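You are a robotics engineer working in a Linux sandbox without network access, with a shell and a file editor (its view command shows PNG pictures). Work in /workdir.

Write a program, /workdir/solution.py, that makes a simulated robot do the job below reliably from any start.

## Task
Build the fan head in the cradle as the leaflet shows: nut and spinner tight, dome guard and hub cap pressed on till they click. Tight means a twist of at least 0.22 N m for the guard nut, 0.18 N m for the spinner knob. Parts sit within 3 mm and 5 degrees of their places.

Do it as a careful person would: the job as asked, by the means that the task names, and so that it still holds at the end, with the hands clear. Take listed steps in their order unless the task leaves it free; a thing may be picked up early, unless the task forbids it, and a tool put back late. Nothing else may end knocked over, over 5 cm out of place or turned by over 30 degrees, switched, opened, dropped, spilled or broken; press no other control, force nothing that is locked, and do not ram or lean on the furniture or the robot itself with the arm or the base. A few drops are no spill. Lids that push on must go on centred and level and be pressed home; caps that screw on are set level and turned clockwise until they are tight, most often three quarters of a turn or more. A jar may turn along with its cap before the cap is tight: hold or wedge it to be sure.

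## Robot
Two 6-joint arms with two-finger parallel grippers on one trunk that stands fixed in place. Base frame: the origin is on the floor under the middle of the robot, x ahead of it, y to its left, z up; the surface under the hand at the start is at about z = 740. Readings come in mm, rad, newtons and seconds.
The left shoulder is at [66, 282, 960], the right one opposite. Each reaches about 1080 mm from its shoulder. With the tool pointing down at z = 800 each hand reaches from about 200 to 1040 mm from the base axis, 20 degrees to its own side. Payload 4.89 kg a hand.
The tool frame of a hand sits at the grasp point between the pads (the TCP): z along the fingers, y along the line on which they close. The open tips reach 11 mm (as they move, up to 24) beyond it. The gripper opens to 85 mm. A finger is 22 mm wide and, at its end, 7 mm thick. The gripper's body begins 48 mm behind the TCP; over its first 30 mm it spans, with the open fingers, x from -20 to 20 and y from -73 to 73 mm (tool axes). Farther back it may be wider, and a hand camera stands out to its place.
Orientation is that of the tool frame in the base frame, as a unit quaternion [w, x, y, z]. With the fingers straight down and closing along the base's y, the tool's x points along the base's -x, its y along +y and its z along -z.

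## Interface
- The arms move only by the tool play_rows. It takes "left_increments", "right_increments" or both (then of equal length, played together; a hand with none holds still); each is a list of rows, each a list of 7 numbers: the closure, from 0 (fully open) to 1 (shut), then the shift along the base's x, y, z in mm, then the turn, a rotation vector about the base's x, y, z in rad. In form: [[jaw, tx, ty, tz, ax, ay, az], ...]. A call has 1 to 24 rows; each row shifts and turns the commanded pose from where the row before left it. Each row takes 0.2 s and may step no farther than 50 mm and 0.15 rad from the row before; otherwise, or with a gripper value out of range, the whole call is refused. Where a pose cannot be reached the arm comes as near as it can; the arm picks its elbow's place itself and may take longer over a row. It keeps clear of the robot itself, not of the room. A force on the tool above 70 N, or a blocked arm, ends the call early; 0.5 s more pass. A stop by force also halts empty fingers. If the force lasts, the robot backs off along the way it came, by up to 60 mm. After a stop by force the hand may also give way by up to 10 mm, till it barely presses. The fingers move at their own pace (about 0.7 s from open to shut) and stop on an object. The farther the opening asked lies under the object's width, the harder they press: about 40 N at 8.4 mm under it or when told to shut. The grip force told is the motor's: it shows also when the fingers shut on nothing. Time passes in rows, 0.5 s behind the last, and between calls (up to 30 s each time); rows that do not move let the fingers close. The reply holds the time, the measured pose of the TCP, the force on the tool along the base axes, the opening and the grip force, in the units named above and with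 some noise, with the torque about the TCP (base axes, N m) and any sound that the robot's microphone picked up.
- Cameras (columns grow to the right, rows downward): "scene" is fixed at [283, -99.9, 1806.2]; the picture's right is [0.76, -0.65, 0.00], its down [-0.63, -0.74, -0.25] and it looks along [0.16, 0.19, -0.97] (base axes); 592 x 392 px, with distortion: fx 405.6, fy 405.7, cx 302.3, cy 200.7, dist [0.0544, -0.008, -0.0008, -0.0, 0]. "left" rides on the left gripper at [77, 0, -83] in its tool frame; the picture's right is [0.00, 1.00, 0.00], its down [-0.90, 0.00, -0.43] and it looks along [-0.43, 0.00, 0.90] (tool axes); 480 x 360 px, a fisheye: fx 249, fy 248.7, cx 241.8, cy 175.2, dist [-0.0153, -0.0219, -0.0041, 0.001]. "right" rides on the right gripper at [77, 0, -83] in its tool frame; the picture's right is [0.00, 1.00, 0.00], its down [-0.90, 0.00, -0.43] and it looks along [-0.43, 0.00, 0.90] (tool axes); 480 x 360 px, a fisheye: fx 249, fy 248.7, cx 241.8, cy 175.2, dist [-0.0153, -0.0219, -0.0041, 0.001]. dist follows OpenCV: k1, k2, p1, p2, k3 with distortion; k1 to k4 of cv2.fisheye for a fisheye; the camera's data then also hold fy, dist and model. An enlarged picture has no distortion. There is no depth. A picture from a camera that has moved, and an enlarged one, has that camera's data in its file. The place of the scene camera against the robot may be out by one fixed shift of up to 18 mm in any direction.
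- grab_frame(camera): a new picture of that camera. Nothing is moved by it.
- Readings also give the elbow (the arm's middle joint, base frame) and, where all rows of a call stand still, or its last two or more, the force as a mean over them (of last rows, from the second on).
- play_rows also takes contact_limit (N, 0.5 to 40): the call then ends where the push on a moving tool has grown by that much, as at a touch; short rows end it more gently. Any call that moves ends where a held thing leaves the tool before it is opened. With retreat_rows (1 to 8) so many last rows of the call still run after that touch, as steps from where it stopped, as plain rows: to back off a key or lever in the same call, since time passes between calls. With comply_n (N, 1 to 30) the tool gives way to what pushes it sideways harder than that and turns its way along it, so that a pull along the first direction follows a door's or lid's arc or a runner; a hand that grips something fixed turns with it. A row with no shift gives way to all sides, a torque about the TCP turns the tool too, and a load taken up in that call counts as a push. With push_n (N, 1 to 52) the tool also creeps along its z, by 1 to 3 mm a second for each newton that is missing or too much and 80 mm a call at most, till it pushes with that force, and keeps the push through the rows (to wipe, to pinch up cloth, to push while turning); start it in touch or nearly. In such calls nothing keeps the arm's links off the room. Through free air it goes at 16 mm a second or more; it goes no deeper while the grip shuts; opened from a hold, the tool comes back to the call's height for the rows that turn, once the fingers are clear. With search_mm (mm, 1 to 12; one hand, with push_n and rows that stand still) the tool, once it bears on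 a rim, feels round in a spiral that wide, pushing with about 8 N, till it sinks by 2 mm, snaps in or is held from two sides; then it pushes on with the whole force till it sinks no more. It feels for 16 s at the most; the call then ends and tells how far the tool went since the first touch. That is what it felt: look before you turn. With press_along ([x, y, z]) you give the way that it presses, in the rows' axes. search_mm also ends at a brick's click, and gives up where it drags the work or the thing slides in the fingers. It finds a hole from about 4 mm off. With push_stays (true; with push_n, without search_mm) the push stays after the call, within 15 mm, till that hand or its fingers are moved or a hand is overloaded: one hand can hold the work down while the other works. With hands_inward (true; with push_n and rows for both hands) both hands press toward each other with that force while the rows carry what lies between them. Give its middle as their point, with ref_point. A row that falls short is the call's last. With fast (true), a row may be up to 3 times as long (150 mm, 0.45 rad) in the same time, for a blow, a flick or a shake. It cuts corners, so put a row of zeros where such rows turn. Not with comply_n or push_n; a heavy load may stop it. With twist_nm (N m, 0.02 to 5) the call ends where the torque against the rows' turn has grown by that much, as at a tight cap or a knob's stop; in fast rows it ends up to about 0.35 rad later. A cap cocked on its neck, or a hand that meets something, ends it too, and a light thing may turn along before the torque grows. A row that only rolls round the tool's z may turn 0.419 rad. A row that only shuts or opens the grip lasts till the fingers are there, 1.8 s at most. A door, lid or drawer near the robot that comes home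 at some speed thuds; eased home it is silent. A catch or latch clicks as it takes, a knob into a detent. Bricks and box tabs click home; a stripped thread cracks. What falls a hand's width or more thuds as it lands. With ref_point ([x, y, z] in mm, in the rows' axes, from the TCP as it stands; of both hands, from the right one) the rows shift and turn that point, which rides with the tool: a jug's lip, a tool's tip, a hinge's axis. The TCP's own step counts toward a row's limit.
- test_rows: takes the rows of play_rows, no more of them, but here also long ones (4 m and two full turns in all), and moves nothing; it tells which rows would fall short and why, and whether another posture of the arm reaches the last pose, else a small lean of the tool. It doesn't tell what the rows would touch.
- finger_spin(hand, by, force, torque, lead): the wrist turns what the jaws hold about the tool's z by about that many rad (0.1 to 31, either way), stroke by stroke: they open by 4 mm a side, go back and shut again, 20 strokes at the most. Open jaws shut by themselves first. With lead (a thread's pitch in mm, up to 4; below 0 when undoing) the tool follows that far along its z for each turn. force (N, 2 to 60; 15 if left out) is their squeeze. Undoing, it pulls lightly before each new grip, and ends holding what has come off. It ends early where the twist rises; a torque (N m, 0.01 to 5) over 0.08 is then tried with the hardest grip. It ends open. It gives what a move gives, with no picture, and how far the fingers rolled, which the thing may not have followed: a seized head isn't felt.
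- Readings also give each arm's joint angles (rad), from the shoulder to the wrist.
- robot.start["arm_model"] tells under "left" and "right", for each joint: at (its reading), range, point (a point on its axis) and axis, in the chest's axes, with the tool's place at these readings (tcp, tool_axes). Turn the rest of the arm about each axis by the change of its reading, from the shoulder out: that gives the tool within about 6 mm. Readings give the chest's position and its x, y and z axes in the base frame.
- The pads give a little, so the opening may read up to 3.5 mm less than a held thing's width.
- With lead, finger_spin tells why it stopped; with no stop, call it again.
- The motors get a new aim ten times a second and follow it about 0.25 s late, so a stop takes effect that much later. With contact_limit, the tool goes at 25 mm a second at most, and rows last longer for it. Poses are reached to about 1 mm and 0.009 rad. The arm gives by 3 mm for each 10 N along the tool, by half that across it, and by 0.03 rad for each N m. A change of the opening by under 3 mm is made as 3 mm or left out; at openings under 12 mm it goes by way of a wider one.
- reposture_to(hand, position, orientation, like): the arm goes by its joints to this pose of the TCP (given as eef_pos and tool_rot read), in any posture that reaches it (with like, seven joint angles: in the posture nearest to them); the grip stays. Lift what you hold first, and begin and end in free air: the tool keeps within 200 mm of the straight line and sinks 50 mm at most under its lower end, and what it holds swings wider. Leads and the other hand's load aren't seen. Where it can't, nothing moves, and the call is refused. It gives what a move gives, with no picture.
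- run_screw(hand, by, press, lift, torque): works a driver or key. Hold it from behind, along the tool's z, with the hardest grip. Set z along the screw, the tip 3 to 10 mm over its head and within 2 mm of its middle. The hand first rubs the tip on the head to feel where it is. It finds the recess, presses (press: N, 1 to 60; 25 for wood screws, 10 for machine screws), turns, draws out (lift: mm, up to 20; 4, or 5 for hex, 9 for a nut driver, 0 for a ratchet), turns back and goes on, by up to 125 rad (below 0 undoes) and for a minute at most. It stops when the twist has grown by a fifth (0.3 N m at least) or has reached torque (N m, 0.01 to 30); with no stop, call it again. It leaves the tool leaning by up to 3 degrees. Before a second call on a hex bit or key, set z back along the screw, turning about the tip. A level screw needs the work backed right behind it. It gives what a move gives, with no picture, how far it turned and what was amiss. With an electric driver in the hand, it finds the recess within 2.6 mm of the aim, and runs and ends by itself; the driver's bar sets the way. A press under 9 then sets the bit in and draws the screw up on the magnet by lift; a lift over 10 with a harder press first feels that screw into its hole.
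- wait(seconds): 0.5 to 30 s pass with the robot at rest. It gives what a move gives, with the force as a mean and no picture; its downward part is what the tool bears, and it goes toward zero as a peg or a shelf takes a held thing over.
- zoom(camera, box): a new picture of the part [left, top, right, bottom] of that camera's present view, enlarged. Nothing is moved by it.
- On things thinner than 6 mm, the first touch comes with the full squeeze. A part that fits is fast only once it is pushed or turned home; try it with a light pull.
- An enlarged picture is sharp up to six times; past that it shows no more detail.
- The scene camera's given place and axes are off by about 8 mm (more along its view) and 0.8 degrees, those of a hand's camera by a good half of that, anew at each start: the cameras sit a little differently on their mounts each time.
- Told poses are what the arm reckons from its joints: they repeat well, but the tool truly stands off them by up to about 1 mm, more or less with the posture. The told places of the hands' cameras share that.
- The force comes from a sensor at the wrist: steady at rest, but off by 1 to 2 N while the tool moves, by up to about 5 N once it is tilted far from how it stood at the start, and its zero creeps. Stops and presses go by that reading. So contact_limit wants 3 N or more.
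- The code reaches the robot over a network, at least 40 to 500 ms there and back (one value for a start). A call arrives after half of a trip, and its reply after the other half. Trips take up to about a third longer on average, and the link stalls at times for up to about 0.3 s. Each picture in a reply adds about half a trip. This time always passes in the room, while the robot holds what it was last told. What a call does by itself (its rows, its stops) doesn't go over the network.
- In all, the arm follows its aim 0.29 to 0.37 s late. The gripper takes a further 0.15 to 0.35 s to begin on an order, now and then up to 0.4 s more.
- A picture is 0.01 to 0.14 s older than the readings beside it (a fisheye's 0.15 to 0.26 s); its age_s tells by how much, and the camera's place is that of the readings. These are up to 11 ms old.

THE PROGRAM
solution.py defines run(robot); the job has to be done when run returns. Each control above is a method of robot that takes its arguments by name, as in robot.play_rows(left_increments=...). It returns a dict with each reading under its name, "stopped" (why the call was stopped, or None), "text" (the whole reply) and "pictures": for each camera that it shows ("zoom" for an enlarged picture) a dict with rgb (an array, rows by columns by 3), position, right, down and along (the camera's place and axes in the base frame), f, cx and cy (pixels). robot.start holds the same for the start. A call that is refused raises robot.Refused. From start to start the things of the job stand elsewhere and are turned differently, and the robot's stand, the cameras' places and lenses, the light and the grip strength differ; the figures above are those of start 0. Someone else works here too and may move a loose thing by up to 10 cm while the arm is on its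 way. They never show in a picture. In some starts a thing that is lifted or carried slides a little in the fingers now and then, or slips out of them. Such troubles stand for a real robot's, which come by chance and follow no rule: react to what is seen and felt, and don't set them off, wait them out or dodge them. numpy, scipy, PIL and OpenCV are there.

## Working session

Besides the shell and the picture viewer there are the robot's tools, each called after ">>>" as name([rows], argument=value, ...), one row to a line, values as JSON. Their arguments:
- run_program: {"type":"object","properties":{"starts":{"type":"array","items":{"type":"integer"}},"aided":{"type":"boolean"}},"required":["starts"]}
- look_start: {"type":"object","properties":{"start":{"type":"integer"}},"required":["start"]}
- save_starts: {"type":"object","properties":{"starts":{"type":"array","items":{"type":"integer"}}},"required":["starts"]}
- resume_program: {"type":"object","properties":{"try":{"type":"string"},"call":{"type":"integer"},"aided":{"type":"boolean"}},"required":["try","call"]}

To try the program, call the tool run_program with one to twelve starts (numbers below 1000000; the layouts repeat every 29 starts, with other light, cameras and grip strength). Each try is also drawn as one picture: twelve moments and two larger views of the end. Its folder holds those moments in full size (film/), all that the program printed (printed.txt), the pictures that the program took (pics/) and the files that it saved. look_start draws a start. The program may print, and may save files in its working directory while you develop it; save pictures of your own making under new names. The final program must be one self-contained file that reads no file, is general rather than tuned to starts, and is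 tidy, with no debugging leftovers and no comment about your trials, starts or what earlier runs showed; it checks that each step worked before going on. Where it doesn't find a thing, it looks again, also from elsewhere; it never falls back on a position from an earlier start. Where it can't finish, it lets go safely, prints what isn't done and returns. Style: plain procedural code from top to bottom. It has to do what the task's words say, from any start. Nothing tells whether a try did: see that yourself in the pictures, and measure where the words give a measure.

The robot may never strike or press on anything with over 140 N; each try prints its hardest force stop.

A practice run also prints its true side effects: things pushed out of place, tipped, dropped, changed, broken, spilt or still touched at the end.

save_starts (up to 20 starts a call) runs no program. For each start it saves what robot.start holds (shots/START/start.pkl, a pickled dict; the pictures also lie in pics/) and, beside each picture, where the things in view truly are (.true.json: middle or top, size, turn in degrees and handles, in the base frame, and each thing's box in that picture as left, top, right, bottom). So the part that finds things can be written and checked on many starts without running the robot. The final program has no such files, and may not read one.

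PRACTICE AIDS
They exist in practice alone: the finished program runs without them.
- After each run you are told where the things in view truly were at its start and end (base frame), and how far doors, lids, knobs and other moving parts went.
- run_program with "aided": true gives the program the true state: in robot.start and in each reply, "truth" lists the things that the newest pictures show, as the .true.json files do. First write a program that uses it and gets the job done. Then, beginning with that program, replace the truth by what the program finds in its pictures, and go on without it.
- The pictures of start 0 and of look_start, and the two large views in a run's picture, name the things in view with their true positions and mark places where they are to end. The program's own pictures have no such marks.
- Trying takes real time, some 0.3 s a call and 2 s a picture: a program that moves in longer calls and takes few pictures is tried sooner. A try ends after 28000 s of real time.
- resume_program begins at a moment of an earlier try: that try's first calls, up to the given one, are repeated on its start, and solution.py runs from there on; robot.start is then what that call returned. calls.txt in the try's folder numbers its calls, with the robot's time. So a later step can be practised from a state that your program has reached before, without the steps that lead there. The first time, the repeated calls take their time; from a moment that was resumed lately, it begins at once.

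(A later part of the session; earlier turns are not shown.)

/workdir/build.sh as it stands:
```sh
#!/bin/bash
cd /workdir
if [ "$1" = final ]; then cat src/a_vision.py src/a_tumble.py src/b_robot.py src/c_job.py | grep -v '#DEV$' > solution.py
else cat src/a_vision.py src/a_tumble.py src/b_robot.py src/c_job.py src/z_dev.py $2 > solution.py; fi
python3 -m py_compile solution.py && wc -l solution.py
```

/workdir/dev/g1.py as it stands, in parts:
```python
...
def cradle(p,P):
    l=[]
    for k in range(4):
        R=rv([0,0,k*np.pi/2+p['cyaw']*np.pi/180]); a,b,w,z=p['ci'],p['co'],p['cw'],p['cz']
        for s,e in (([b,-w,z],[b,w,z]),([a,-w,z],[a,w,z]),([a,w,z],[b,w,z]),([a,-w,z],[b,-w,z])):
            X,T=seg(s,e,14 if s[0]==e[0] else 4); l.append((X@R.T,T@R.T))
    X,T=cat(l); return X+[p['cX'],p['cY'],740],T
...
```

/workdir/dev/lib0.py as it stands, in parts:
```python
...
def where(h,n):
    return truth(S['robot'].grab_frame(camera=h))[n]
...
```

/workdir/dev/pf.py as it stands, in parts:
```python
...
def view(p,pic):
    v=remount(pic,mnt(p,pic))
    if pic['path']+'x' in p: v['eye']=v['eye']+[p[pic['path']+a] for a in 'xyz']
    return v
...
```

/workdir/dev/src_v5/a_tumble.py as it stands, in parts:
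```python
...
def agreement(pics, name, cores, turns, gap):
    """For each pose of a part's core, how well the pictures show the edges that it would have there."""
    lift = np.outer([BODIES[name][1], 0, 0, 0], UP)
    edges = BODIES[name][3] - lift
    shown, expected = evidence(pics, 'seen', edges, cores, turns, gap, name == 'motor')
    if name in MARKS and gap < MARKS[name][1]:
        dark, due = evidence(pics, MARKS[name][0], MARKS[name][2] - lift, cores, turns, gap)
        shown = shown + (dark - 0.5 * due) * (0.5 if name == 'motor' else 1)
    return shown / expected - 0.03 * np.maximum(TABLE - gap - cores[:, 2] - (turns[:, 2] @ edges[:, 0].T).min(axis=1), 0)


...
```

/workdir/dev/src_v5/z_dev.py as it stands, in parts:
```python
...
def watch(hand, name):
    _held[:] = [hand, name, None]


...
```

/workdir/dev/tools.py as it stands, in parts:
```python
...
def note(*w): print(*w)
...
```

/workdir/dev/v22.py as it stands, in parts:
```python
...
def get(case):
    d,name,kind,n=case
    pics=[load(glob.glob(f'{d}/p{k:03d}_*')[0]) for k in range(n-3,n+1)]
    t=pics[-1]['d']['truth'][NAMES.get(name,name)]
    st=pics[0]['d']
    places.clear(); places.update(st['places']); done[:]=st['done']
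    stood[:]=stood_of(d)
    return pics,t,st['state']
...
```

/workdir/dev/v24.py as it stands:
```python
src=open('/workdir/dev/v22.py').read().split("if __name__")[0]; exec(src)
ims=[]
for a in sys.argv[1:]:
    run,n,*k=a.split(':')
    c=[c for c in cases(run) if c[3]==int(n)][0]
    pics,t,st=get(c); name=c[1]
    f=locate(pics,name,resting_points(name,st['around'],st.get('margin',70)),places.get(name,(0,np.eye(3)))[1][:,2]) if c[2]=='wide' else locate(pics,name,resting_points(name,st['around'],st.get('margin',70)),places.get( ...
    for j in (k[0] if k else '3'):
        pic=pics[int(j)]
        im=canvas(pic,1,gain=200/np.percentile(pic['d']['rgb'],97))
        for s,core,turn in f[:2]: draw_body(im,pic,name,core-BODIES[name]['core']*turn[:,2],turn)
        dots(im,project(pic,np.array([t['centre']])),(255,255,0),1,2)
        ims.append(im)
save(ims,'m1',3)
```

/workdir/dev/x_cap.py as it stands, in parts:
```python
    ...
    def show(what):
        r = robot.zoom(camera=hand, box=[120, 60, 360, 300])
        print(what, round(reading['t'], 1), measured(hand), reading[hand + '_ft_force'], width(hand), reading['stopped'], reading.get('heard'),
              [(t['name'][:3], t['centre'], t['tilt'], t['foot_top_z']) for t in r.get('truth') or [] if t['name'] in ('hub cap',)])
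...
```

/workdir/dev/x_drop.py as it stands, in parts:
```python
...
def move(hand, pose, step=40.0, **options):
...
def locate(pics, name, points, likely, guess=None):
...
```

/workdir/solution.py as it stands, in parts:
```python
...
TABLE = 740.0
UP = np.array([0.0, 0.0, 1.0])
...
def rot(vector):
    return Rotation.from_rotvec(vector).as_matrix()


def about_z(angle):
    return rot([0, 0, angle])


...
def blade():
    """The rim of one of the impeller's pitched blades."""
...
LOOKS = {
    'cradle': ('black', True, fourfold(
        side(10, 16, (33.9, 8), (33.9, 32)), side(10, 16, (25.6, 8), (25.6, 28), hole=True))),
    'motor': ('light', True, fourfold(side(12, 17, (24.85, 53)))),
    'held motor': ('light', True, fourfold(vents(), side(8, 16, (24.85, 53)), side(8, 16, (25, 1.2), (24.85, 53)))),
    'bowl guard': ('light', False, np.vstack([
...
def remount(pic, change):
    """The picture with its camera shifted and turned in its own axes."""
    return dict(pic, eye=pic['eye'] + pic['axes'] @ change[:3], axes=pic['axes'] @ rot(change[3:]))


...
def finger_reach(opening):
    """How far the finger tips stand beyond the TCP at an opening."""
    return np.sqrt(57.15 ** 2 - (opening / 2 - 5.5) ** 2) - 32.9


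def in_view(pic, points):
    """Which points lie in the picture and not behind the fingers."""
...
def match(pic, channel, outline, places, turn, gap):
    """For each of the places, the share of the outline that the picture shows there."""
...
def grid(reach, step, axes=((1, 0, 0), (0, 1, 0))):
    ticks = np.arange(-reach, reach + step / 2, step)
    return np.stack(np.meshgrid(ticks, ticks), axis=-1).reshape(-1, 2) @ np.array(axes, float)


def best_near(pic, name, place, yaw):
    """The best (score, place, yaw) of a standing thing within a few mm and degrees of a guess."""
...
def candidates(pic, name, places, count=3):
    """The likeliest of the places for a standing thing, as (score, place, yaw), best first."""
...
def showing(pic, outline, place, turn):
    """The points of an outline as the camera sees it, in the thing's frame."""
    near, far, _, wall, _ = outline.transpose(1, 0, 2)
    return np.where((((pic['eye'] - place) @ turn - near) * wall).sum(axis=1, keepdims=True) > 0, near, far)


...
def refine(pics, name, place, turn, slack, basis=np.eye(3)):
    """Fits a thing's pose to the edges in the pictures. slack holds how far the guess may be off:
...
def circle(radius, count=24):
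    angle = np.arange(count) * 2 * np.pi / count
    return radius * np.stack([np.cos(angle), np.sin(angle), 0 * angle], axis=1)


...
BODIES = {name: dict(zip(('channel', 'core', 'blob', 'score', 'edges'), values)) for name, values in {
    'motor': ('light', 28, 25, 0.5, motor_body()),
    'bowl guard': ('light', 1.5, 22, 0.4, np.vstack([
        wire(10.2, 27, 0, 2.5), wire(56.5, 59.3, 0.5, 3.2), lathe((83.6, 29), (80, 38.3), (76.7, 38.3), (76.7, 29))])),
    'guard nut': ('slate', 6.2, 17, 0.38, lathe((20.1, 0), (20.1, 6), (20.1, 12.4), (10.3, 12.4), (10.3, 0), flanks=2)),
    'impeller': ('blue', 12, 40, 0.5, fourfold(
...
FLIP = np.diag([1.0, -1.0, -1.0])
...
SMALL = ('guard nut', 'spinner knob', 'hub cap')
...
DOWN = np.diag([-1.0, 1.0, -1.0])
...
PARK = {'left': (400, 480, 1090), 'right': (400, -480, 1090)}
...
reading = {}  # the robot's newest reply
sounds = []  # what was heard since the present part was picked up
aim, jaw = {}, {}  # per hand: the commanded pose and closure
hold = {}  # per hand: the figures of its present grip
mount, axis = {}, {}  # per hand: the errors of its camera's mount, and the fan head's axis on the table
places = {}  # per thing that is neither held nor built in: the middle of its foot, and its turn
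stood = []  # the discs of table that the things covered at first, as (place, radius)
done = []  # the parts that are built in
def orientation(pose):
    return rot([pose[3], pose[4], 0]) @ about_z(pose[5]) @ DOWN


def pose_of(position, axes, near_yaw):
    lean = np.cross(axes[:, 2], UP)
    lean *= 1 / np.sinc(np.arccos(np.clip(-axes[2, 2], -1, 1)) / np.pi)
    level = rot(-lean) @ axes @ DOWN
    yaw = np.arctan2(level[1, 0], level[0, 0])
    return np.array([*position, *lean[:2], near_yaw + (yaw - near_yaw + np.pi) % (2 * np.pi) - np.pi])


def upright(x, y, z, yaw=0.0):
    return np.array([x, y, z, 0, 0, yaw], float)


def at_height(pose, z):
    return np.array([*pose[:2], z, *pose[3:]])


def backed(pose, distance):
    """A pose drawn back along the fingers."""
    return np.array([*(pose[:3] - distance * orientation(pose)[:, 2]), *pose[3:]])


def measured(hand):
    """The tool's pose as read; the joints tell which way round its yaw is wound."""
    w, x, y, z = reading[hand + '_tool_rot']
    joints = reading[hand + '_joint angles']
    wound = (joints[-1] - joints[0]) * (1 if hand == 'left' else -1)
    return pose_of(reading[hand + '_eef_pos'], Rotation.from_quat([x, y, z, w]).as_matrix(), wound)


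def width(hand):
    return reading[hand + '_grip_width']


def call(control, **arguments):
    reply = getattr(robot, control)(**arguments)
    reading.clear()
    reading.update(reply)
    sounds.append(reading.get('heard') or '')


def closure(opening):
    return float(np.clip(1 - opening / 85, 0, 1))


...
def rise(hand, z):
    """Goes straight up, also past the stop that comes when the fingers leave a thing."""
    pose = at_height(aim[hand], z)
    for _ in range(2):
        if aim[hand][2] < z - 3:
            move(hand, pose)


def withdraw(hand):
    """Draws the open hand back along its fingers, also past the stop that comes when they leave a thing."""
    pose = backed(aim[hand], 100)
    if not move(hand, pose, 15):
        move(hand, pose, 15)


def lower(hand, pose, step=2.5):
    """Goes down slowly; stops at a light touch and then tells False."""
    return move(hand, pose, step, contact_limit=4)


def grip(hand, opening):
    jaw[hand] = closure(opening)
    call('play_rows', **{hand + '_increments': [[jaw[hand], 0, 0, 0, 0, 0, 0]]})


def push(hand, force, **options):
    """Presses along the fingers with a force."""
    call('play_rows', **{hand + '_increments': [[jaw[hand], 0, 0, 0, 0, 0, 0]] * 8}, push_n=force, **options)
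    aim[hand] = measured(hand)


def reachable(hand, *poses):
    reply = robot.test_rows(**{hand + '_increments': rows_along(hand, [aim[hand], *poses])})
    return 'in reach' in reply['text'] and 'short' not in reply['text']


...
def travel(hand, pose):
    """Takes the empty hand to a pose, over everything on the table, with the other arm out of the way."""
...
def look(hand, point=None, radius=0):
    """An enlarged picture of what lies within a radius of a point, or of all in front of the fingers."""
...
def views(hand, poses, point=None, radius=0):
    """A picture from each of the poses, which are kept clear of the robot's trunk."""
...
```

```bash
cd /workdir && cat > src/c_job.py <<'E'


# ---------------------------------------------------------------- the parts

# Per part, in the leaflet's order: its radius and height; the width at which the fingers hold it,
# their opening before, and the height of their tips on it; the height of its foot over the table
# where it first rests in the fan head, and when it is home; the least score of a match from afar,
# and the least share of its outline that has to fit from close by.
FIGURES = 'radius', 'height', 'width', 'opening', 'tips', 'rests', 'home', 'score', 'share'
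PARTS = {name: dict(zip(FIGURES, values)) for name, values in {
    'motor': (33, 114, 19.6, 44, 58, 8, 8, 0.75, 0.72),
    'bowl guard': (84, 39, 3.6, 28, 31, 63, 63, 0.55, 0.42),
    'guard nut': (21, 13, 39.6, 56, 2, 74, 66, 0.62, 0.6),
    'impeller': (66, 28, 33.0, 46, 19, 82, 82, 0.52, 0.6),
    'spinner knob': (14, 16, 25.7, 42, 2, 116, 110, 0.75, 0.6),
    'dome guard': (85, 58, 43.0, 58, 42, 94, 93, 0.5, 0.48),
    'hub cap': (18, 12, 35.5, 52, 2, 145, 144, 0.78, 0.55),
}.items()}
THREADS = {'guard nut': (1.3, 0.42), 'spinner knob': (1.0, 0.34)}  # the pitch, and the twist to tighten to
SNAPS = {'dome guard': 51, 'hub cap': 12}  # the height of the face that is pressed
# The holds that are not round a part's axis, with the spots on the part that the pads go to: the
# bowl by its rim; and, for turning them over, the dome by its rim and the impeller by a blade.
RIM_HOLD = {'spots': [(0, 78.6, 36), (0, -78.6, 36)]}
UPTURNED = {'dome guard': {'width': 4.2, 'opening': 28, 'tips': 50, 'spots': [(0, 82, 55), (0, -82, 55)], 'lean': 1.2},
            'impeller': {'width': 51, 'opening': 66, 'tips': 2, 'spots': [(41, 0, 16)], 'lean': 0.85}}
# The room that the larger parts take up, as rings (inner radius, outer radius, bottom, top).
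BULK = {'motor': [(0, 33, 0, 55), (0, 10, 0, 114)],
        'bowl guard': [(0, 60, 0, 3), (62, 72, 0, 15), (70, 85, 15, 39)],
        'impeller': [(0, 66, 0, 19), (0, 17, 0, 28)],
        'dome guard': [(0, 85, 0, 20), (0, 70, 0, 32), (0, 52, 0, 41), (0, 23, 0, 58)]}
STEEPEST = 0.9  # how far the hand may lean from the upright


def on_table(xy):
    return np.array([xy[0], xy[1], TABLE])


def apart(a, b):
    """The distance in plan."""
    return np.linalg.norm((np.asarray(a) - b)[..., :2], axis=-1)


def yaw_of(turn):
    return np.arctan2(turn[1, 0], turn[0, 0])


def tilt_of(turn):
    return np.arccos(np.clip(turn[2, 2], -1, 1))


def lowest(name, turn):
    """The height of a turned part's lowest point over the middle of its foot."""
    return (BODIES[name]['edges'][:, 0] @ turn[2]).min()


def top_of(names):
    """The height over the table of a fan head that has these parts."""
    return max([32] + [PARTS[name]['home'] + PARTS[name]['height'] for name in names])


def taken(name):
    """The discs of table that the cradle and the other loose parts cover, as (place, radius)."""
    return [(places[other][0], PARTS[other]['radius'] if other in PARTS else 41) for other in places if other != name]


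def obstacles(name, built):
    """Upright rings (x, y, inner radius, outer radius, bottom, top) that stand for all but the named part."""
    centre, turn = places['cradle']
    things = [(*centre[:2], 0, 39, 0, 32)] + [(*(centre + turn @ spot)[:2], 0, 20, 0, 8) for spot in grid(30, 30)]
    for other, part in PARTS.items():
        if other != name and (other in built or other in places):
            place, foot = (centre, part['home']) if other in built else (places[other][0], 0)
            things += [(*place[:2], inner, outer, foot + bottom, foot + top)
                       for inner, outer, bottom, top in BULK.get(other, [(0, part['radius'], 0, part['height'])])]
    return np.array(things)


def inside(points, *more):
    """How far points lie inside the stretch of table where the parts stood at first; more discs may widen it."""
    ways = circle(1, 48)[:, :2].T
    reach = np.max([place[:2] @ ways + radius for place, radius in (*stood, *more)], axis=0)
    return (reach - points[..., :2] @ ways).min(axis=-1)


def hand_for(place):
    return 'left' if place[1] > 0 else 'right'


# ---------------------------------------------------------------- finding the cradle and the parts

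def find_cradle():
    """Looks for the cradle from one station after another; gives its rough place."""
    for x, y in (480, 0), (480, 230), (620, -50), (620, 230), (420, -230):
        hand = hand_for((x, y))
        travel(hand, upright(x, y, TABLE + 360))
        for score, place, _ in candidates(look(hand), 'cradle', on_table((x, y)) + grid(330, 3), 1):
            if score > 0.68:
                return place
    raise RuntimeError('the cradle was not found')


def fit_cradle(pic, place):
    """Where a picture from an uncalibrated camera shows the cradle."""
    fits = [refine([pic], 'cradle', at, about_z(yaw), [2, 2, 4, 0, 0, 0.05]) for height in (-10, -5, 0, 5, 10)
            for _, at, yaw in candidates(pic, 'cradle', place + height * UP + grid(24, 2), 1)]
    return max(fits, key=lambda fit: fit[2], default=(place, np.eye(3), 0))


def refine_mount(pics):
    """Fits the mount first to where each picture shows the cradle, then to the cradle's edges."""
    rows = [np.hstack([np.eye(3, 2), -pic['axes'], -np.cross(pic['axes'].T, pic['fit'][0] - pic['eye']).T])
            for pic in pics]
    misses = [pic['fit'][0] - TABLE * UP for pic in pics]
    prior = np.diag([0, 0, 0.1, 0.1, 0.1, 100, 100, 100])
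    x = np.linalg.lstsq(np.vstack([*rows, prior]), np.concatenate([*misses, np.zeros(8)]), rcond=None)[0]
    place, turn, share, rest = refine([remount(pic, x[2:]) for pic in pics], 'cradle', on_table(x), pics[-1]['fit'][1],
                                      [5, 5, 0, 0, 0, 0.05, 3, 3, 3, 0.005, 0.005, 0.005])
    return place, turn, share, x[2:] + rest


def calibrate(hand, place):
    """Works out the camera's mount and the cradle's pose for this hand from several views of the cradle."""
    stations = ((0, 0, 150, 1.5), (0, 0, 150, -1.5), (0, 50, 240, -0.7), (-70, -40, 200, 0), (50, 0, 145, 0),
                (0, 0, 145, 0), (0, 0, 170, -1.2), (0, 0, 170, 1.2), (20, 30, 190, 0.5))
    good = []
    for k, (*offset, yaw) in enumerate(stations):
        go = move if k else travel
        go(hand, upright(*(place + offset), yaw))
        pic = look(hand, place + 20 * UP, 70)
        pic['fit'] = fit_cradle(pic, place)
        if pic['fit'][2] > 0.75:
            good.append(pic)
        if k >= 5 and len(good) >= 5:
            centre, turn, share, errors = refine_mount(good)
            note('calibrated', hand, centre, np.degrees(yaw_of(turn)), share, errors * [1, 1, 1, 1e3, 1e3, 1e3])  #DEV
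            if share > 0.75:
                axis[hand], mount[hand], places['cradle'] = centre, errors, (centre, turn)
                return
    raise RuntimeError('the cradle could not be measured')


def open_places(name, around):
    """The places round a spot at which nothing known keeps a part from standing."""
    points = on_table(around) + grid(330, 3)
    for place, radius in taken(name):
        points = points[apart(points, place) > 0.8 * radius + 0.3 * PARTS[name]['radius']]
    return points


def identify(pics, names, leniency):
    """Notes the places of those parts that show well in all the pictures that have them in view."""
    for name in sorted(names, key=lambda n: -PARTS[n]['radius']):
        places.pop(name, None)
        rated = []
        for pic in pics:
            for _, place, yaw in candidates(pic, name, open_places(name, pic['tool'][0])):
                outline = place + LOOKS[name][2][:, 1] @ about_z(yaw).T
                scores = [best_near(view, name, place, yaw)[0] for view in pics if in_view(view, outline).mean() > 0.9]
                if scores:
                    rated.append(((max(scores) + np.mean(scores)) / 2, place, yaw))
        rated.sort(key=lambda r: -r[0])
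        if rated and rated[0][0] > PARTS[name]['score'] - leniency:
            places[name] = rated[0][1], about_z(rated[0][2])
        note('identify', name, rated[0], [round(r[0], 2) for r in rated if apart(r[1], rated[0][1]) > 15][:1])  #DEV


def survey(names):
    """Looks over the table for parts, and again from other stations for those still missing."""
    first = {'right': ((100, -170), (-120, -170), (-120, 90)), 'left': ((100, 90), (100, 350), (-120, 350))}
    second = {'right': ((0, -300), (-180, -300), (-180, -30), (40, -30)),
              'left': ((150, 220), (0, 480), (-150, 480), (-150, 220))}
    centre = places['cradle'][0]
    for stations, yaw, leniency in (first, 0.0, 0.0), (second, 0.6, 0.1):
        pics = []
        for hand, sign in ('right', -1), ('left', 1):
            pics += views(hand, [upright(*(centre + [x, y, 360]), sign * yaw) for x, y in stations[hand]])
        identify(pics, names, leniency)
        names = [name for name in names if name not in places]
        if not names:
            return
    raise RuntimeError('not found: ' + ', '.join(names))


def sight(hand, name):
    """Measures a standing part at its noted place; gives how far it is from there, or None if it doesn't show."""
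    part, before = PARTS[name], places[name][0]
    pic = look(hand, before + UP * min(part['height'], 50) / 2, part['radius'] + 24)
    guesses = [places[name]] + [(at, about_z(yaw)) for _, at, yaw in candidates(pic, name, before + grid(12, 3), 2)]
    fits = [refine([pic], name, place, turn, [2, 2, 0, 0, 0, 0.05 * LOOKS[name][1]]) for place, turn in guesses]
    place, turn, share, _ = max(fits, key=lambda fit: fit[2])
    note('sight', name, place, round(np.degrees(yaw_of(turn)), 1), [round(float(f[2]), 2) for f in fits])  #DEV
    if share < part['share']:
        return None
    places[name] = place, turn
    return np.linalg.norm(place - before)


def stands(name):
    """Tells whether a part is seen standing on the table at about its noted place, which is then noted exactly."""
    place, turn = places[name]
    most_tilt, most_height = (0.25, 6) if name in SMALL else (0.06, 8)
    if tilt_of(turn) > most_tilt or place[2] > TABLE + most_height:
        return False
    hand = hand_for(place)
    jaw[hand] = closure(PARTS[name]['opening'] + 20)
    travel(hand, upright(max(place[0] - 15, 330), place[1], TABLE + (250 if inside(place) > -40 else 300)))
    places[name] = on_table(place), about_z(yaw_of(turn))
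    if sight(hand, name) is None:
        places[name] = place, turn
        return False
    return True


def resting_points(name, around, margin):
    """The points round a place at which a part's core could be, with the part on the table or on another thing.
    They lie within a margin of where the parts stood at first. The cradle's dark walls are not taken for the nut."""
    spots, radius = around + grid(170, 4), PARTS[name]['radius']
    spots = spots[inside(spots) > -margin]
    x, y, inner, outer, bottom, top = obstacles(name, done).T
    off = np.hypot(spots[:, :1] - x, spots[:, 1:2] - y)
    highest = (top * (off < outer + radius)).max(axis=1) + radius + BODIES[name]['core']
    solid = (off > inner) & (off < outer + 12) & (bottom < 10) & (outer > 30) & (name == 'guard nut')
    least = (np.minimum(top + 6, 64) * solid).max(axis=1)
    return np.vstack([spots[(least < z) & (z < highest)] + z * UP for z in range(2, 180, 5)])


def seek(name, around, margin):
    """Looks for a part round a place, from high up and then from close by; notes how it lies if it is found."""
    hand, points, likely = hand_for(around), resting_points(name, around, margin), places[name][1][:, 2]
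    least, found = BODIES[name]['score'] + (0.15 if margin > 100 else 0), []
    if len(points) < 2000:
        return False
    jaw[hand] = 0.0
    poses = [upright(*(around + [x, y, 360])) for x, y in ((0, -110), (-90, 0), (0, 110), (50, 0))]
    for score, core, turn in locate(views(hand, poses, around, 210), name, points, likely)[:3]:
        if score > least - 0.13 and not any(pose[0] > least + 0.15 for pose in found):
            height = max(core[2] + 130, TABLE + (200 if inside(core) > -20 else 300))
            poses = [upright(core[0] + x, core[1], height, yaw) for x, yaw in ((0, -1.3), (0, 0), (60, 0), (0, 1.3))]
            pics = views(hand, poses, core, PARTS[name]['radius'] * 1.2 + 25)
            found += [pose for pose in locate(pics, name, points, likely, (core, turn)) if pose[0] > least]
    if not found:
        return False
    _, core, turn = max(found, key=lambda pose: pose[0])
    place = core - BODIES[name]['core'] * turn[:, 2]
    if name == 'impeller' and tilt_of(turn) < 0.2 and 6 < place[2] - TABLE < 15:
        place, turn = place + 19.4 * turn[:, 2], turn @ FLIP  # with its blades this high it stands on its head
    places[name] = place, turn
    return True


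def find_again(name):
    """Finds a part that has moved or fallen, however it lies: round where it last was, then farther out."""
    last = on_table(places[name][0])
    stations = (0, 0), (0, 220), (0, -220), (-160, 110), (-160, -110), (160, 110), (160, -110)
    margins = (70, 400) if inside(last) > -70 else (400,)
    return any(seek(name, last + [x, y, 0], margin) for margin in margins for x, y in stations)


# ---------------------------------------------------------------- choosing where the hand goes

def hand_points(pose, opening):
    """Points on the outside of the hand, its camera and the wrist; the first twelve lie on the finger tips."""
    tip, gap, axes = finger_reach(opening), opening / 2, orientation(pose)
    sections = ((11, gap, tip), (11, gap + 8, tip), (11, gap + 14, tip - 12), (14, gap + 26, tip - 28),
                (20, gap + 36, -35), (20, 73, -48), (20, 36, -48), (20, 0, -48), (20, 73, -78),
                (40, 25, -80), (45, 25, -130))
    gripper = [(x, s * y, z) for half, y, z in sections for s in (-1, 1) for x in (-half, 0, half)]
    camera = list(itertools.product((55, 80, 105), (-22, 0, 22), (-62, -100)))
    wrist = pose[:3] - 242 * axes[:, 2]
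    across = np.cross(UP, wrist - [60, np.copysign(290, pose[1]), 0])
    across, link = (v / np.linalg.norm(v) for v in (across, np.cross(across, axes[:, 2])))
    joints = [wrist + a * link + b * across - 50 * UP
              for a in (-50, 25, 100, 150) for b in (-130, -50, 0, 50, 130) if a > 50 or abs(b) < 60]
    return np.vstack([pose[:3] + np.array(gripper + camera) @ axes.T, joints])


def clearance(pose, opening, things):
    """The least room that the hand has at a pose. The finger tips need little of it below them,
    and the wrist may not lean out over the unknown things round the parts."""
    points = hand_points(pose, opening)[:, None]
    height, radius = points[..., 2] - TABLE, apart(points[..., :2], things[:, :2])
    keen = np.where(np.arange(len(points)) < 12, 6, 1)[:, None]
    inner, outer, bottom, top = things[:, 2:].T
    gaps = np.max([inner - radius, radius - outer, bottom - height, keen * (height - top)], axis=0)
    room = min(gaps.min(), (keen * height).min())
    if np.hypot(*pose[3:5]) > 0.1:
        wrist, shoulders = backed(pose, 242), [(on_table((0, y)), 0) for y in (-300, 300)]
        room = min(room, 0.45 * (wrist[2] - TABLE) + inside(wrist, *shoulders) - min(inside(pose, *shoulders), 0))
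    return room


def hold_for(name, turn):
    """The figures for gripping a part that lies with that turn; for an upturned one they count from its head."""
    figures = dict(PARTS[name], spots=[(0, 0, PARTS[name]['tips'] + 5)], lean=0)
    if name == 'bowl guard':
        figures.update(RIM_HOLD)
    if name in UPTURNED and tilt_of(turn) > 1.6:
        figures.update(UPTURNED[name])
    return figures


def best_first(options):
    """Sorts (merit, room, pose) options and leaves their merit out."""
    return [option[1:] for option in sorted(options, key=lambda option: -option[0])]


def grasps(name, place, turn, built, leans=(0,)):
    """The poses in which a hand could take a part, as (room, pose), the handiest first. The hand
    may lean against the part's axis about the line on which the fingers close."""
    part, things, options = hold_for(name, turn), obstacles(name, built), []
    if part['lean']:
        place, turn = place + part['height'] * turn[:, 2], turn @ FLIP
    up, floor = (UP, lowest(name, turn) + part['tips']) if name in SMALL else (turn[:, 2], part['tips'])
    if part['lean'] and name == 'impeller':
        frames = turn @ rot(np.outer(np.arange(4) * np.pi / 2, UP))
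    else:
        rolls = rot(np.outer(np.radians(np.arange(-180, 180, 10)), UP))
        frames = about_z(yaw_of(turn[:, 2:])) @ rot([0, tilt_of(turn), 0]) @ rolls
    for lean, frame, spot in itertools.product(leans, frames, part['spots']):
        axes = frame @ rot([0, lean, 0]) @ DOWN
        askew = name in SMALL and abs(axes[2, 1]) > 0.1 + abs(turn[2, 2]) ** 8  # a lying part would roll in the jaws
        if askew or tilt_of(-axes) > STEEPEST:
            continue
        tips = frame @ spot + 7 * axes[:, 2]
        tips += up * max(0, floor - tips @ up + abs(up @ axes[:, :2]) @ [11, part['width'] / 2])
        pose = pose_of(place + tips - finger_reach(part['width']) * axes[:, 2], axes, 0.0)
        room = min(clearance(backed(pose, back), part['opening'], things) for back in (0, 20, 40, 70, 100))
        cost = 2 * abs(pose[5]) + 0.01 * apart(pose[:3], places['cradle'][0])
        cost += 10 * tilt_of(-axes) ** 2 + 12 * (lean - 0.1) ** 2
        options.append((min(room, 12) - cost, room, pose))
    return best_first(options)


def overhead(pose):
    """The pose from which the hand comes straight down to draw near another along its fingers."""
    near = backed(pose, 100)
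    return at_height(near, max(near[2], TABLE + 240))


def first_in_reach(hand, options, least):
    """The first of the (room, pose) options with that much room that the hand can come down to, or None."""
    for pose in [pose for room, pose in options if room > least and abs(pose[5]) < 3][:60]:
        if reachable(hand, overhead(pose), backed(pose, 100), pose):
            return pose
    return None


def choose_grasp(hand, name, avoided):
    """The handiest grasp that is in reach and has room, or else the least want of it. The hand leans
    against the part only where it has to, and keeps off the avoided poses."""
    place, turn = places[name]
    lean = hold_for(name, turn)['lean']
    most = 2.6 if name in SMALL else 1.4 if name == 'motor' else 0.6
    every = np.arange(0 if lean else -most, most + 0.1, 0.2)
    usual = [lean] if lean or tilt_of(turn) < 0.5 else every
    for leans, least, unlike in (usual, 2, 0.5), (every, 2, 0.5), (every, -4, 0.5), (every, -50, 0.3):
        options = [(room, pose) for room, pose in grasps(name, place, turn, done, leans)
                   if all(np.linalg.norm((pose - other) * np.repeat([0.02, 1], 3)) > unlike for other in avoided)]
        pose = first_in_reach(hand, options, least)
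        if pose is not None:
            note('grasp', name, pose, 'room', next(r for r, p in options if p is pose))  #DEV
            return pose
    raise RuntimeError(f'there is no room for the hand at the {name}')


def roomy(name, place):
    """Whether an upright hand could still take a part from a place when its turn comes."""
    built = list(PARTS)[:list(PARTS).index(name)]
    return any(room > 11.9 and abs(pose[5]) < 1.8 for room, pose in grasps(name, place, np.eye(3), built))


def free_spots(name, near):
    """A few roomy places for a part on the stretch of table where the parts stood at first, the best first."""
    centre, radius = places['cradle'][0], PARTS[name]['radius']
    spots = centre + grid(400, 10)
    spots = spots[(apart(spots, centre) > max(170, 100 + radius)) & (spots[:, 0] > 320)]
    room = np.min([apart(spots, place) - r for place, r in taken(name)], axis=0) - radius
    merit = 10 * np.minimum(room, 35) + 20 * np.minimum(inside(spots) - radius, 5) - apart(spots, near)
    spots = spots[np.argsort(1e5 * (room < 8) - merit)]
    for _ in range(4):
        spot = next((spot for spot in spots[:100] if roomy(name, spot)), spots[0])
        yield spot
        spots = spots[apart(spots, spot) > 60]


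def lean_of(turn):
    """How far the hand leans against the axis of a held part with this turn in the tool's frame."""
    return np.arctan2(turn[0, 2], -turn[2, 2])


def release_pose(hand, name, offset, turn, spot, heading):
    """The pose in which the hand rests a held part on a spot, as upright as it can turn it and
    with its yaw near a heading; None if there is no room."""
    things, lean, options = obstacles(name, done), lean_of(turn), []
    things[:, 4] = 0  # the hand may not go under anything
    for kept in np.linspace(np.clip(lean, -STEEPEST, STEEPEST), 0, int(abs(lean) / 0.15) + 1):
        for yaw in np.radians(np.arange(-170, 171, 10)):
            axes = about_z(yaw) @ rot([0, kept, 0]) @ DOWN
            pose = pose_of(spot - axes @ offset - lowest(name, axes @ turn) * UP, axes, 0.0)
            pose[2] += max(0, TABLE + 2 - hand_points(pose, hold[hand]['width'])[:12, 2].min())
            room = min(clearance(backed(pose, back), hold[hand]['opening'], things) for back in (0, 50, 100))
            merit = min(room, 20) + 100 * abs(kept) - 2 * abs(yaw - heading) - abs(yaw - aim[hand][5])
            options.append((merit, room, pose))
    return first_in_reach(hand, best_first(options), 6)


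# ---------------------------------------------------------------- picking up and putting down
# A held part's offset and turn are the middle of its foot and its axes in the tool's frame.

def holding(hand):
    return abs(width(hand) - hold[hand]['width']) < 3.5 and width(hand) > 1.2


def held_at(hand, offset):
    tool = measured(hand)
    return tool[:3] + orientation(tool) @ offset


def take(name, standing, avoided):
    """One go at gripping a part at its noted place. Gives the hand, the offset and the turn; or
    None, and adds the pose that failed to the avoided ones."""
    place, turn = places[name]
    hand = hand_for(place)
    part = hold[hand] = hold_for(name, turn)
    pose = choose_grasp(hand, name, avoided[-2:])
    jaw[hand] = closure(part['opening'])
    ready = (travel(hand, overhead(pose)) and lower(hand, backed(pose, 100), 10)
             and lower(hand, backed(pose, part['height'] - part['tips'] + 14), 4))
    if ready and standing:
        moved = sight(hand, name)
        ready = moved is not None and moved < 3
        if ready:
            shift = np.pad(places[name][0] - place, (0, 3))
            pose = pose + shift
            move(hand, aim[hand] + shift)
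    if ready and (lower(hand, pose) or np.linalg.norm(measured(hand)[:3] - pose[:3]) < 5):
        grip(hand, 0)
        if holding(hand):
            tool, (place, turn) = measured(hand), places.pop(name)
            watch(hand, name)  #DEV
            return hand, (place - tool[:3]) @ orientation(tool), orientation(tool).T @ turn
        grip(hand, part['opening'])
    note('MISSED', name, ready, measured(hand) - pose, width(hand))  #DEV
    avoided.append(pose)
    withdraw(hand)
    return None


def let_go(hand):
    """Opens a hand that is shut; if it holds something, only after lowering that till it stands."""
    if jaw[hand] == 1:
        aim[hand] = measured(hand)
        if width(hand) > 1.2:
            lower(hand, at_height(aim[hand], TABLE + 20))
        grip(hand, width(hand) + 20)


def still_held(hand, name, offset):
    """Tells whether a part is still in the fingers; if not, notes that it is to be looked for from there."""
    if holding(hand):
        return True
    note('SLIPPED', name, held_at(hand, offset))  #DEV
    watch(None, None)  #DEV
    places[name] = on_table(held_at(hand, offset)) + 50 * UP, np.eye(3)
    let_go(hand)
    return False


def carrying_height(hand, name, offset, turn, start, goal):
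    """How high the tool has to be for the hand and a held part to clear all between two poses."""
    way = np.linspace(start, goal, 30)
    feet = np.array([pose[:3] + orientation(pose) @ offset for pose in way])
    bottoms = [min(foot[2] + lowest(name, orientation(pose) @ turn), hand_points(pose, width(hand))[:, 2].min())
               for pose, foot in zip(way, feet)]
    reach = PARTS[name]['radius'] + 150 * max(np.hypot(*start[3:5]), np.hypot(*goal[3:5]))
    tops = [top for *at, _, outer, _, top in obstacles(name, done)
            if apart(feet[:, :2], at).min() < outer + reach + (100 if top > 60 else 20)]
    return max(start[2], goal[2], TABLE + max(tops, default=0) + 15 + (way[:, 2] - bottoms).max())


def carry(hand, name, offset, turn, goal):
    """Carries a held part, clear of all on the way, till the tool is at a pose; tells whether it is still held."""
    start, poses = aim[hand] + [0, 0, 12, 0, 0, 0], []
    core, centre = held_at(hand, offset + BODIES[name]['core'] * turn[:, 2]), places['cradle'][0]
    overhang = PARTS['bowl guard']['radius'] + PARTS[name]['radius'] + 11
    if 'bowl guard' in done and core[2] < TABLE + 60 and apart(core, centre) < overhang:
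        out = (core - centre)[:2] * (overhang / apart(core, centre) - 1)
        poses = [start, start + [*out, 0, 0, 0, 0]]
        start = poses[-1]
    height = carrying_height(hand, name, offset, turn, start, goal)
    for pose in poses + [at_height(start, height), at_height(goal, height)]:
        arrived = move(hand, pose) or (holding(hand) and move(hand, pose, step=10))
        if not still_held(hand, name, offset):
            return False
        if not arrived:
            raise RuntimeError(f'the {name} could not be carried')
    if height > goal[2] + 1:
        lower(hand, goal, 10)
    return still_held(hand, name, offset)


def set_down(name, hand, offset, turn, heading=0.0):
    """Puts a held part on a free spot of the table and notes how it was left."""
    for spot in free_spots(name, held_at(hand, offset)):
        pose = release_pose(hand, name, offset, turn, spot, heading)
        note('set down', name, 'lean', lean_of(turn), 'at', pose)  #DEV
        if pose is None:
            continue
        if not carry(hand, name, offset, turn, at_height(pose, pose[2] + 20)):
            return
        lower(hand, at_height(pose, pose[2] - 8), 1.5)
        if not still_held(hand, name, offset):
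            return
        if measured(hand)[2] < pose[2] + 14:
            places[name] = on_table(held_at(hand, offset)), orientation(measured(hand)) @ turn
            watch(None, None)  #DEV
            grip(hand, hold[hand]['opening'])
            withdraw(hand)
            return
    raise RuntimeError(f'there is no room to put the {name} down')


def stand_up(name):
    """Finds a part that has moved or fallen and, unless it stands on the table, stands it there."""
    avoided = []
    for heading in (0, 1.6, -1.6) * 4:
        found = find_again(name)
        x, y, z = places[name][0] - places['cradle'][0]
        if name == 'spinner knob' and 'impeller' in done and (not found or (np.hypot(x, y) < 80 and 55 < z < 90)):
            clear_bowl(name)
            return
        if not found:
            survey([name])
            return
        if stands(name):
            return
        held = take(name, False, avoided)
        if held:
            set_down(name, *held, heading)
            avoided = []
    raise RuntimeError(f'the {name} could not be stood up')


def clear_bowl(name):
    """Lifts the impeller off to get at a part that lies under its blades, and puts it back."""
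    done.remove('impeller')
    places['impeller'] = places['cradle'][0] + PARTS['impeller']['home'] * UP, np.eye(3)
    held = take('impeller', False, [])
    if not held:
        raise RuntimeError('the impeller could not be taken off')
    set_down('impeller', *held)
    stand_up(name)
    install('impeller')


def pick(name):
    """Takes a part off the table with an upright hand; gives the hand, the offset and the turn."""
    avoided = []
    for _ in range(8):
        if len(avoided) > 1 or not stands(name):
            stand_up(name)
        held = take(name, True, avoided)
        if held and abs(lean_of(held[2])) < 0.1:
            return held
        if held:
            set_down(name, *held)
            avoided = []
    raise RuntimeError(f'the {name} could not be picked up')


def make_room():
    """Moves aside the parts that no hand could reach once the guards overhang the cradle."""
    for name in list(PARTS)[2:]:
        for _ in range(3):
            if roomy(name, places[name][0]):
                break
            note('moving', name, 'from', places[name][0])  #DEV
            set_down(name, *pick(name))
            if not stands(name):
                stand_up(name)


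# ---------------------------------------------------------------- building

def fit_held(pic, name, place, turn):
    """The pose of a held part: about where it was, unless it clearly slid between the pads."""
    (channel, has_yaw, outline), axes = LOOKS[name], pic['tool'][1]
    outline = outline[in_view(pic, place + showing(pic, outline, place, turn) @ turn.T)]
    shifts = np.vstack([grid(8, 0.5, axes.T[[0, 2]]) + y * axes[:, 1] for y in (-1, 0, 1)])
    scores = match(pic, channel, outline, place + shifts, turn, 0.8) - 0.01 * np.linalg.norm(shifts, axis=1)
    kept = refine([pic], name, place, turn, [0.7, 1, 0.7, 0.015, 0.015, 0.03 * has_yaw], axes)
    slid = refine([pic], name, place + shifts[scores.argmax()], turn, [6, 1, 8, 0.02, 0.05, 0.03 * has_yaw], axes)
    note('   shares', kept[2], slid[2], (kept[0] - place) @ axes, (slid[0] - place) @ axes)  #DEV
    if slid[2] > max(kept[2] + 0.12, 0.45):
        return slid[:2]
    return kept[:2] if kept[2] > 0.3 else (place, turn)


def in_hand(hand, name, offset, turn):
    """Measures anew the offset and the turn of a held part."""
    part, tool = PARTS[name], measured(hand)
    axes = orientation(tool)
    place, turned = tool[:3] + axes @ offset, axes @ turn
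    pic = look(hand, place + min(part['height'], 50) / 2 * UP, part['radius'] * 1.1 + 18)
    place, turned = fit_held(pic, 'held motor' if name == 'motor' else name, place, turned)
    note('in hand', name, 'was', offset, 'now', (place - tool[:3]) @ axes,  #DEV
         'tilt', np.degrees(turned[:2, 2]), 'yaw', np.degrees(yaw_of(turned)), 'at', place)  #DEV
    return (place - tool[:3]) @ axes, axes.T @ turned


def pose_for(name, offset, turn, place):
    """The tool's pose that stands a held part upright at a place, and the motor square to the cradle."""
    yaw = yaw_of(DOWN @ turn)
    if name == 'motor':
        yaw += (yaw_of(places['cradle'][1]) - yaw + np.pi / 4) % (np.pi / 2) - np.pi / 4
    axes = about_z(yaw) @ turn.T
    return pose_of(place - axes @ offset, axes, 0.0)


def seat(hand, name, offset, turn):
    """Lowers a held part onto the fan head till it rests where it should, trying round the axis if it
    catches. Tells whether it 'rests', 'sinks' past that, 'catches' or has 'slipped' from the fingers."""
    rests, top = PARTS[name]['rests'], top_of(done)
    deepest = rests - (6 if name == 'guard nut' else 3)
    if not carry(hand, name, offset, turn, pose_for(name, offset, turn, axis[hand] + (top + 20) * UP)):
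        return 'slipped'
    for k, hop in enumerate(np.vstack([np.zeros((2, 3)), circle(1.3, 5), circle(2.8, 8)])):
        if k % 5 < 2:
            offset, turn = in_hand(hand, name, offset, turn)
        move(hand, pose_for(name, offset, turn, axis[hand] + hop + (top + 7) * UP))
        lower(hand, pose_for(name, offset, turn, axis[hand] + hop + deepest * UP), 1.3)
        for _ in range(3):
            if name != 'bowl guard' and holding(hand) and rests + 1.5 < held_at(hand, offset)[2] - TABLE < top - 0.5:
                note('seat push from', held_at(hand, offset) - axis[hand])  #DEV
                push(hand, 12, comply_n=2)
        if not still_held(hand, name, offset):
            return 'slipped'
        foot = held_at(hand, offset)[2] - TABLE
        note('seat', name, hop, 'foot', round(foot, 1), 'of', rests, 'at', held_at(hand, offset) - axis[hand], 'F', reading[hand + '_ft_force'])  #DEV
        sunk = name == 'guard nut' and foot < rests - 2.5
        if foot < rests + 2.5 and not sunk:
            return 'rests'
        move(hand, aim[hand] + [0, 0, top + 14 - foot, 0, 0, 0], step=10)
        if sunk and k % 5 == 1:  # it sank although just measured anew
            return 'sinks'
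    return 'catches'


def tighten(hand, name):
    """Screws a part down; tells whether the twist was reached."""
    part, (pitch, twist) = PARTS[name], THREADS[name]
    for _ in range(6):
        move(hand, upright(*axis[hand][:2], TABLE + part['home'] + 5 + finger_reach(part['width'])))
        call('finger_spin', hand=hand, by=5 * np.pi, force=15, torque=twist, lead=pitch)
        aim[hand], jaw[hand] = measured(hand), closure(width(hand))
        note('spin', reading['text'][reading['text'].find('fingers rolled'):].replace('\n', '; '), aim[hand])  #DEV
        if 'torque asked for' in reading['text']:
            return True
    return False


def press(hand, name):
    """Presses a part ever harder with the finger tips on its top; tells whether it has clicked."""
    top = TABLE + PARTS[name]['rests'] + SNAPS[name] + finger_reach(18)
    rise(hand, top + 14)
    grip(hand, 18)
    move(hand, upright(*axis[hand][:2], top + 5))
    lower(hand, upright(*axis[hand][:2], top - 4), 0.5)
    for force in (20, 32, 44, 52):
        push(hand, force)
        note('press', force, reading.get('heard'), aim[hand], reading[hand + '_ft_force'])  #DEV
        if 'snap' in ''.join(sounds):
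            return True
    return False


def inspect(hand, name):
    """Checks in a picture, if need be from several sides, that a part sits level and home on the axis."""
    part, place = PARTS[name], axis[hand] + PARTS[name]['home'] * UP
    height, slack = TABLE + top_of(done + [name]) + 45, [1, 1, 3, 0.03, 0.03, 0.05 * LOOKS[name][1]]
    rise(hand, height)
    grip(hand, 85)
    for heading in (0, 0.9, -0.9):
        move(hand, upright(*axis[hand][:2], height, heading))
        pic = look(hand, place + min(part['height'], 50) / 2 * UP, part['radius'] + 20)
        for _, _, yaw in candidates(pic, name, place + grid(2, 2), 1):
            seen, turn, share, _ = refine([pic], name, place, about_z(yaw), slack)
            note('inspect', name, seen - place, np.degrees(turn[:2, 2]), share)  #DEV
            if share > 0.45 and apart(seen, place) < 2.5 and abs(seen - place)[2] < 2.8 and tilt_of(turn) < 0.07:
                return True
    return False


def put_on(name):
    """Brings a part to rest on the fan head and gives the hand that holds it. One that slips or catches
    is taken anew from the table; a nut that sinks past its thread is upside down and is turned over."""
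    for _ in range(6):
        hand, offset, turn = pick(name)
        sounds.clear()
        outcome = seat(hand, name, offset, turn)
        if outcome == 'rests':
            return hand
        if outcome != 'slipped':
            set_down(name, hand, offset, turn)
        if outcome == 'sinks':
            places[name] = places[name][0], places[name][1] @ FLIP
        stand_up(name)
    raise RuntimeError(f'the {name} would not go on')


def install(name):
    """Puts a part on the fan head, makes it fast and checks it."""
    hand = put_on(name)
    watch(None, None)  #DEV
    grip(hand, PARTS[name]['width'] + 12)
    if name in THREADS and not tighten(hand, name):
        raise RuntimeError(f'the {name} did not get tight')
    if name in SNAPS and not press(hand, name):
        raise RuntimeError(f'the {name} did not click')
    if not inspect(hand, name):
        raise RuntimeError(f'the {name} is not seen in its place')
    done.append(name)


def run(the_robot):
    global robot
    robot = the_robot
    for state in (reading, sounds, axis, places, stood, done):
        state.clear()
    reading.update(robot.start)
    for hand in PARK:
        aim[hand], jaw[hand], mount[hand] = measured(hand), 0.0, np.zeros(6)
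    try:
        place = find_cradle()
        for hand in PARK:
            calibrate(hand, place)
        survey(list(PARTS))
        stood.extend(taken(None))
        make_room()
        for name in PARTS:
            install(name)
        print('The fan head is built: nut and spinner are tight, dome guard and hub cap have clicked.')
    except (RuntimeError, robot.Refused) as trouble:
        print(f'Stopped: {trouble}. Not done: ' + ', '.join(name for name in PARTS if name not in done))
        note('STOPPED', trouble)  #DEV
    for hand in PARK:
        let_go(hand)
        rise(hand, PARK[hand][2])
E
sed -i "s/BODIES\[name\]\[1\]/BODIES[name]['core']/g; s/BODIES\[name\]\[3\]/BODIES[name]['edges']/g" dev/x_drop.py dev/v22.py dev/v24.py dev/tools.py
./build.sh final && awk 'length>120{print FILENAME": "FNR": "length}' solution.py; python3 -m pyflakes solution.py 2>&1 | head; export OMP_NUM_THREADS=1; python3 dev/v22.py '037_start8' close '.'
```

```text
1343 solution.py
python3.13: No module named pyflakes
037_start8 dome guard close 230 [(0.82, 4, 1), (0.43, 21, 177)] [-58, -218, 29] 0
spinner knob 2/2 score min/med (np.float64(0.97), np.float64(0.97)) false max 0.0 err mean [1.  1.5] s 2.5
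motor 1/1 score min/med (np.float64(0.88), np.float64(0.88)) false max 0.0 err mean [1. 2.] s 2.9
bowl guard 3/3 score min/med (np.float64(0.91), np.float64(0.91)) false max 0.0 err mean [2. 1.] s 3.5
guard nut 7/7 score min/med (np.float64(0.58), np.float64(0.71)) false max 0.0 err mean [1.43 1.43] s 1.7
impeller 2/2 score min/med (np.float64(0.88), np.float64(0.925)) false max 0.0 err mean [1. 1.] s 1.1
dome guard 1/2 score min/med (np.float64(0.76), np.float64(0.76)) false max 0.0 err mean [1. 1.] s 3.8
hub cap 1/1 score min/med (np.float64(0.97), np.float64(0.97)) false max 0.0 err mean [2. 2.] s 2.2
```

```bash
cd /workdir && cat > dev/lint.py <<'E'
import ast,builtins,symtable,sys,re
src=open('/workdir/solution.py').read()
top=symtable.symtable(src,'s','exec')
defined={s.get_name() for s in top.get_symbols() if s.is_assigned() or s.is_imported() or s.is_namespace()}
used=set()
def walk(t):
    for s in t.get_symbols():
        if s.is_referenced() and (s.is_global() or t is top): used.add(s.get_name())
        if t is not top and t.get_type()=='function' and s.is_local() and not s.is_referenced() and not s.get_name().startswith(('_','.')) and not any(s.get_name() in [x.get_name() for x in c.get_symbols()] for c in t.get_children()): print('unused local',t.get_name(),s.get_name())
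        if t is not top and s.is_local() and s.get_name() in defined: sh.setdefault(s.get_name(),[]).append(t.get_name())
    for c in t.get_children(): walk(c)
sh={}
walk(top)
print('undefined',used-defined-set(dir(builtins)))
print('unused',defined-used)
print('shadowed',sh)
print('dev words',re.findall(r'(?i)\b(?:note\(|DEV|truth|trial|debug|pickle|open\()',src))
E
python3 dev/lint.py
```

```text
unused local fourfold pieces
unused local match far
unused local match facing
unused local match scale
unused local best_near pic
unused local best_near channel
unused local best_near outline
unused local candidates channel
unused local candidates outline
unused local misfit place
unused local misfit turn
unused local refine name
unused local evidence channel
unused local evidence shaded
unused local evidence centre
unused local evidence across
unused local ranked points
unused local locate coarse
unused local locate fine
unused local rows_along hand
unused local taken name
unused local obstacles turn
unused local obstacles place
unused local obstacles foot
unused local fit_cradle pic
unused local identify outline
unused local survey centre
unused local survey yaw
unused local survey sign
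unused local resting_points highest
unused local resting_points least
unused local seek height
unused local hand_points link
unused local first_in_reach least
unused local choose_grasp avoided
unused local carrying_height hand
unused local carrying_height offset
unused local carrying_height turn
unused local carrying_height reach
undefined set()
unused {'FIGURES', 'run'}
shadowed {'mount': ['prepare'], 'places': ['match', 'best_near', 'candidates'], 'name': ['best_near', 'candidates', 'trace', 'refine', 'unhidden', 'blobs', 'agreement', 'anneal', 'ranked', 'locate', 'lowest', 'top_of', 'taken', 'obstacles', 'open_places', 'identify', 'survey', 'sight', 'stands', 'resting_points', 'seek', 'find_again', 'hold_for', 'grasps', 'choose_grasp', 'roomy', 'free_spots', 'release_pose', 'take', 'still_held', 'carrying_height', 'carry', 'set_down', 'stand_up', 'clear_bowl', 'pick', 'make_room', 'fit_held', 'in_hand', 'pose_for', 'seat', 'tighten', 'press', 'inspect', 'put_on', 'install', 'run', 'genexpr']}
dev words []
```

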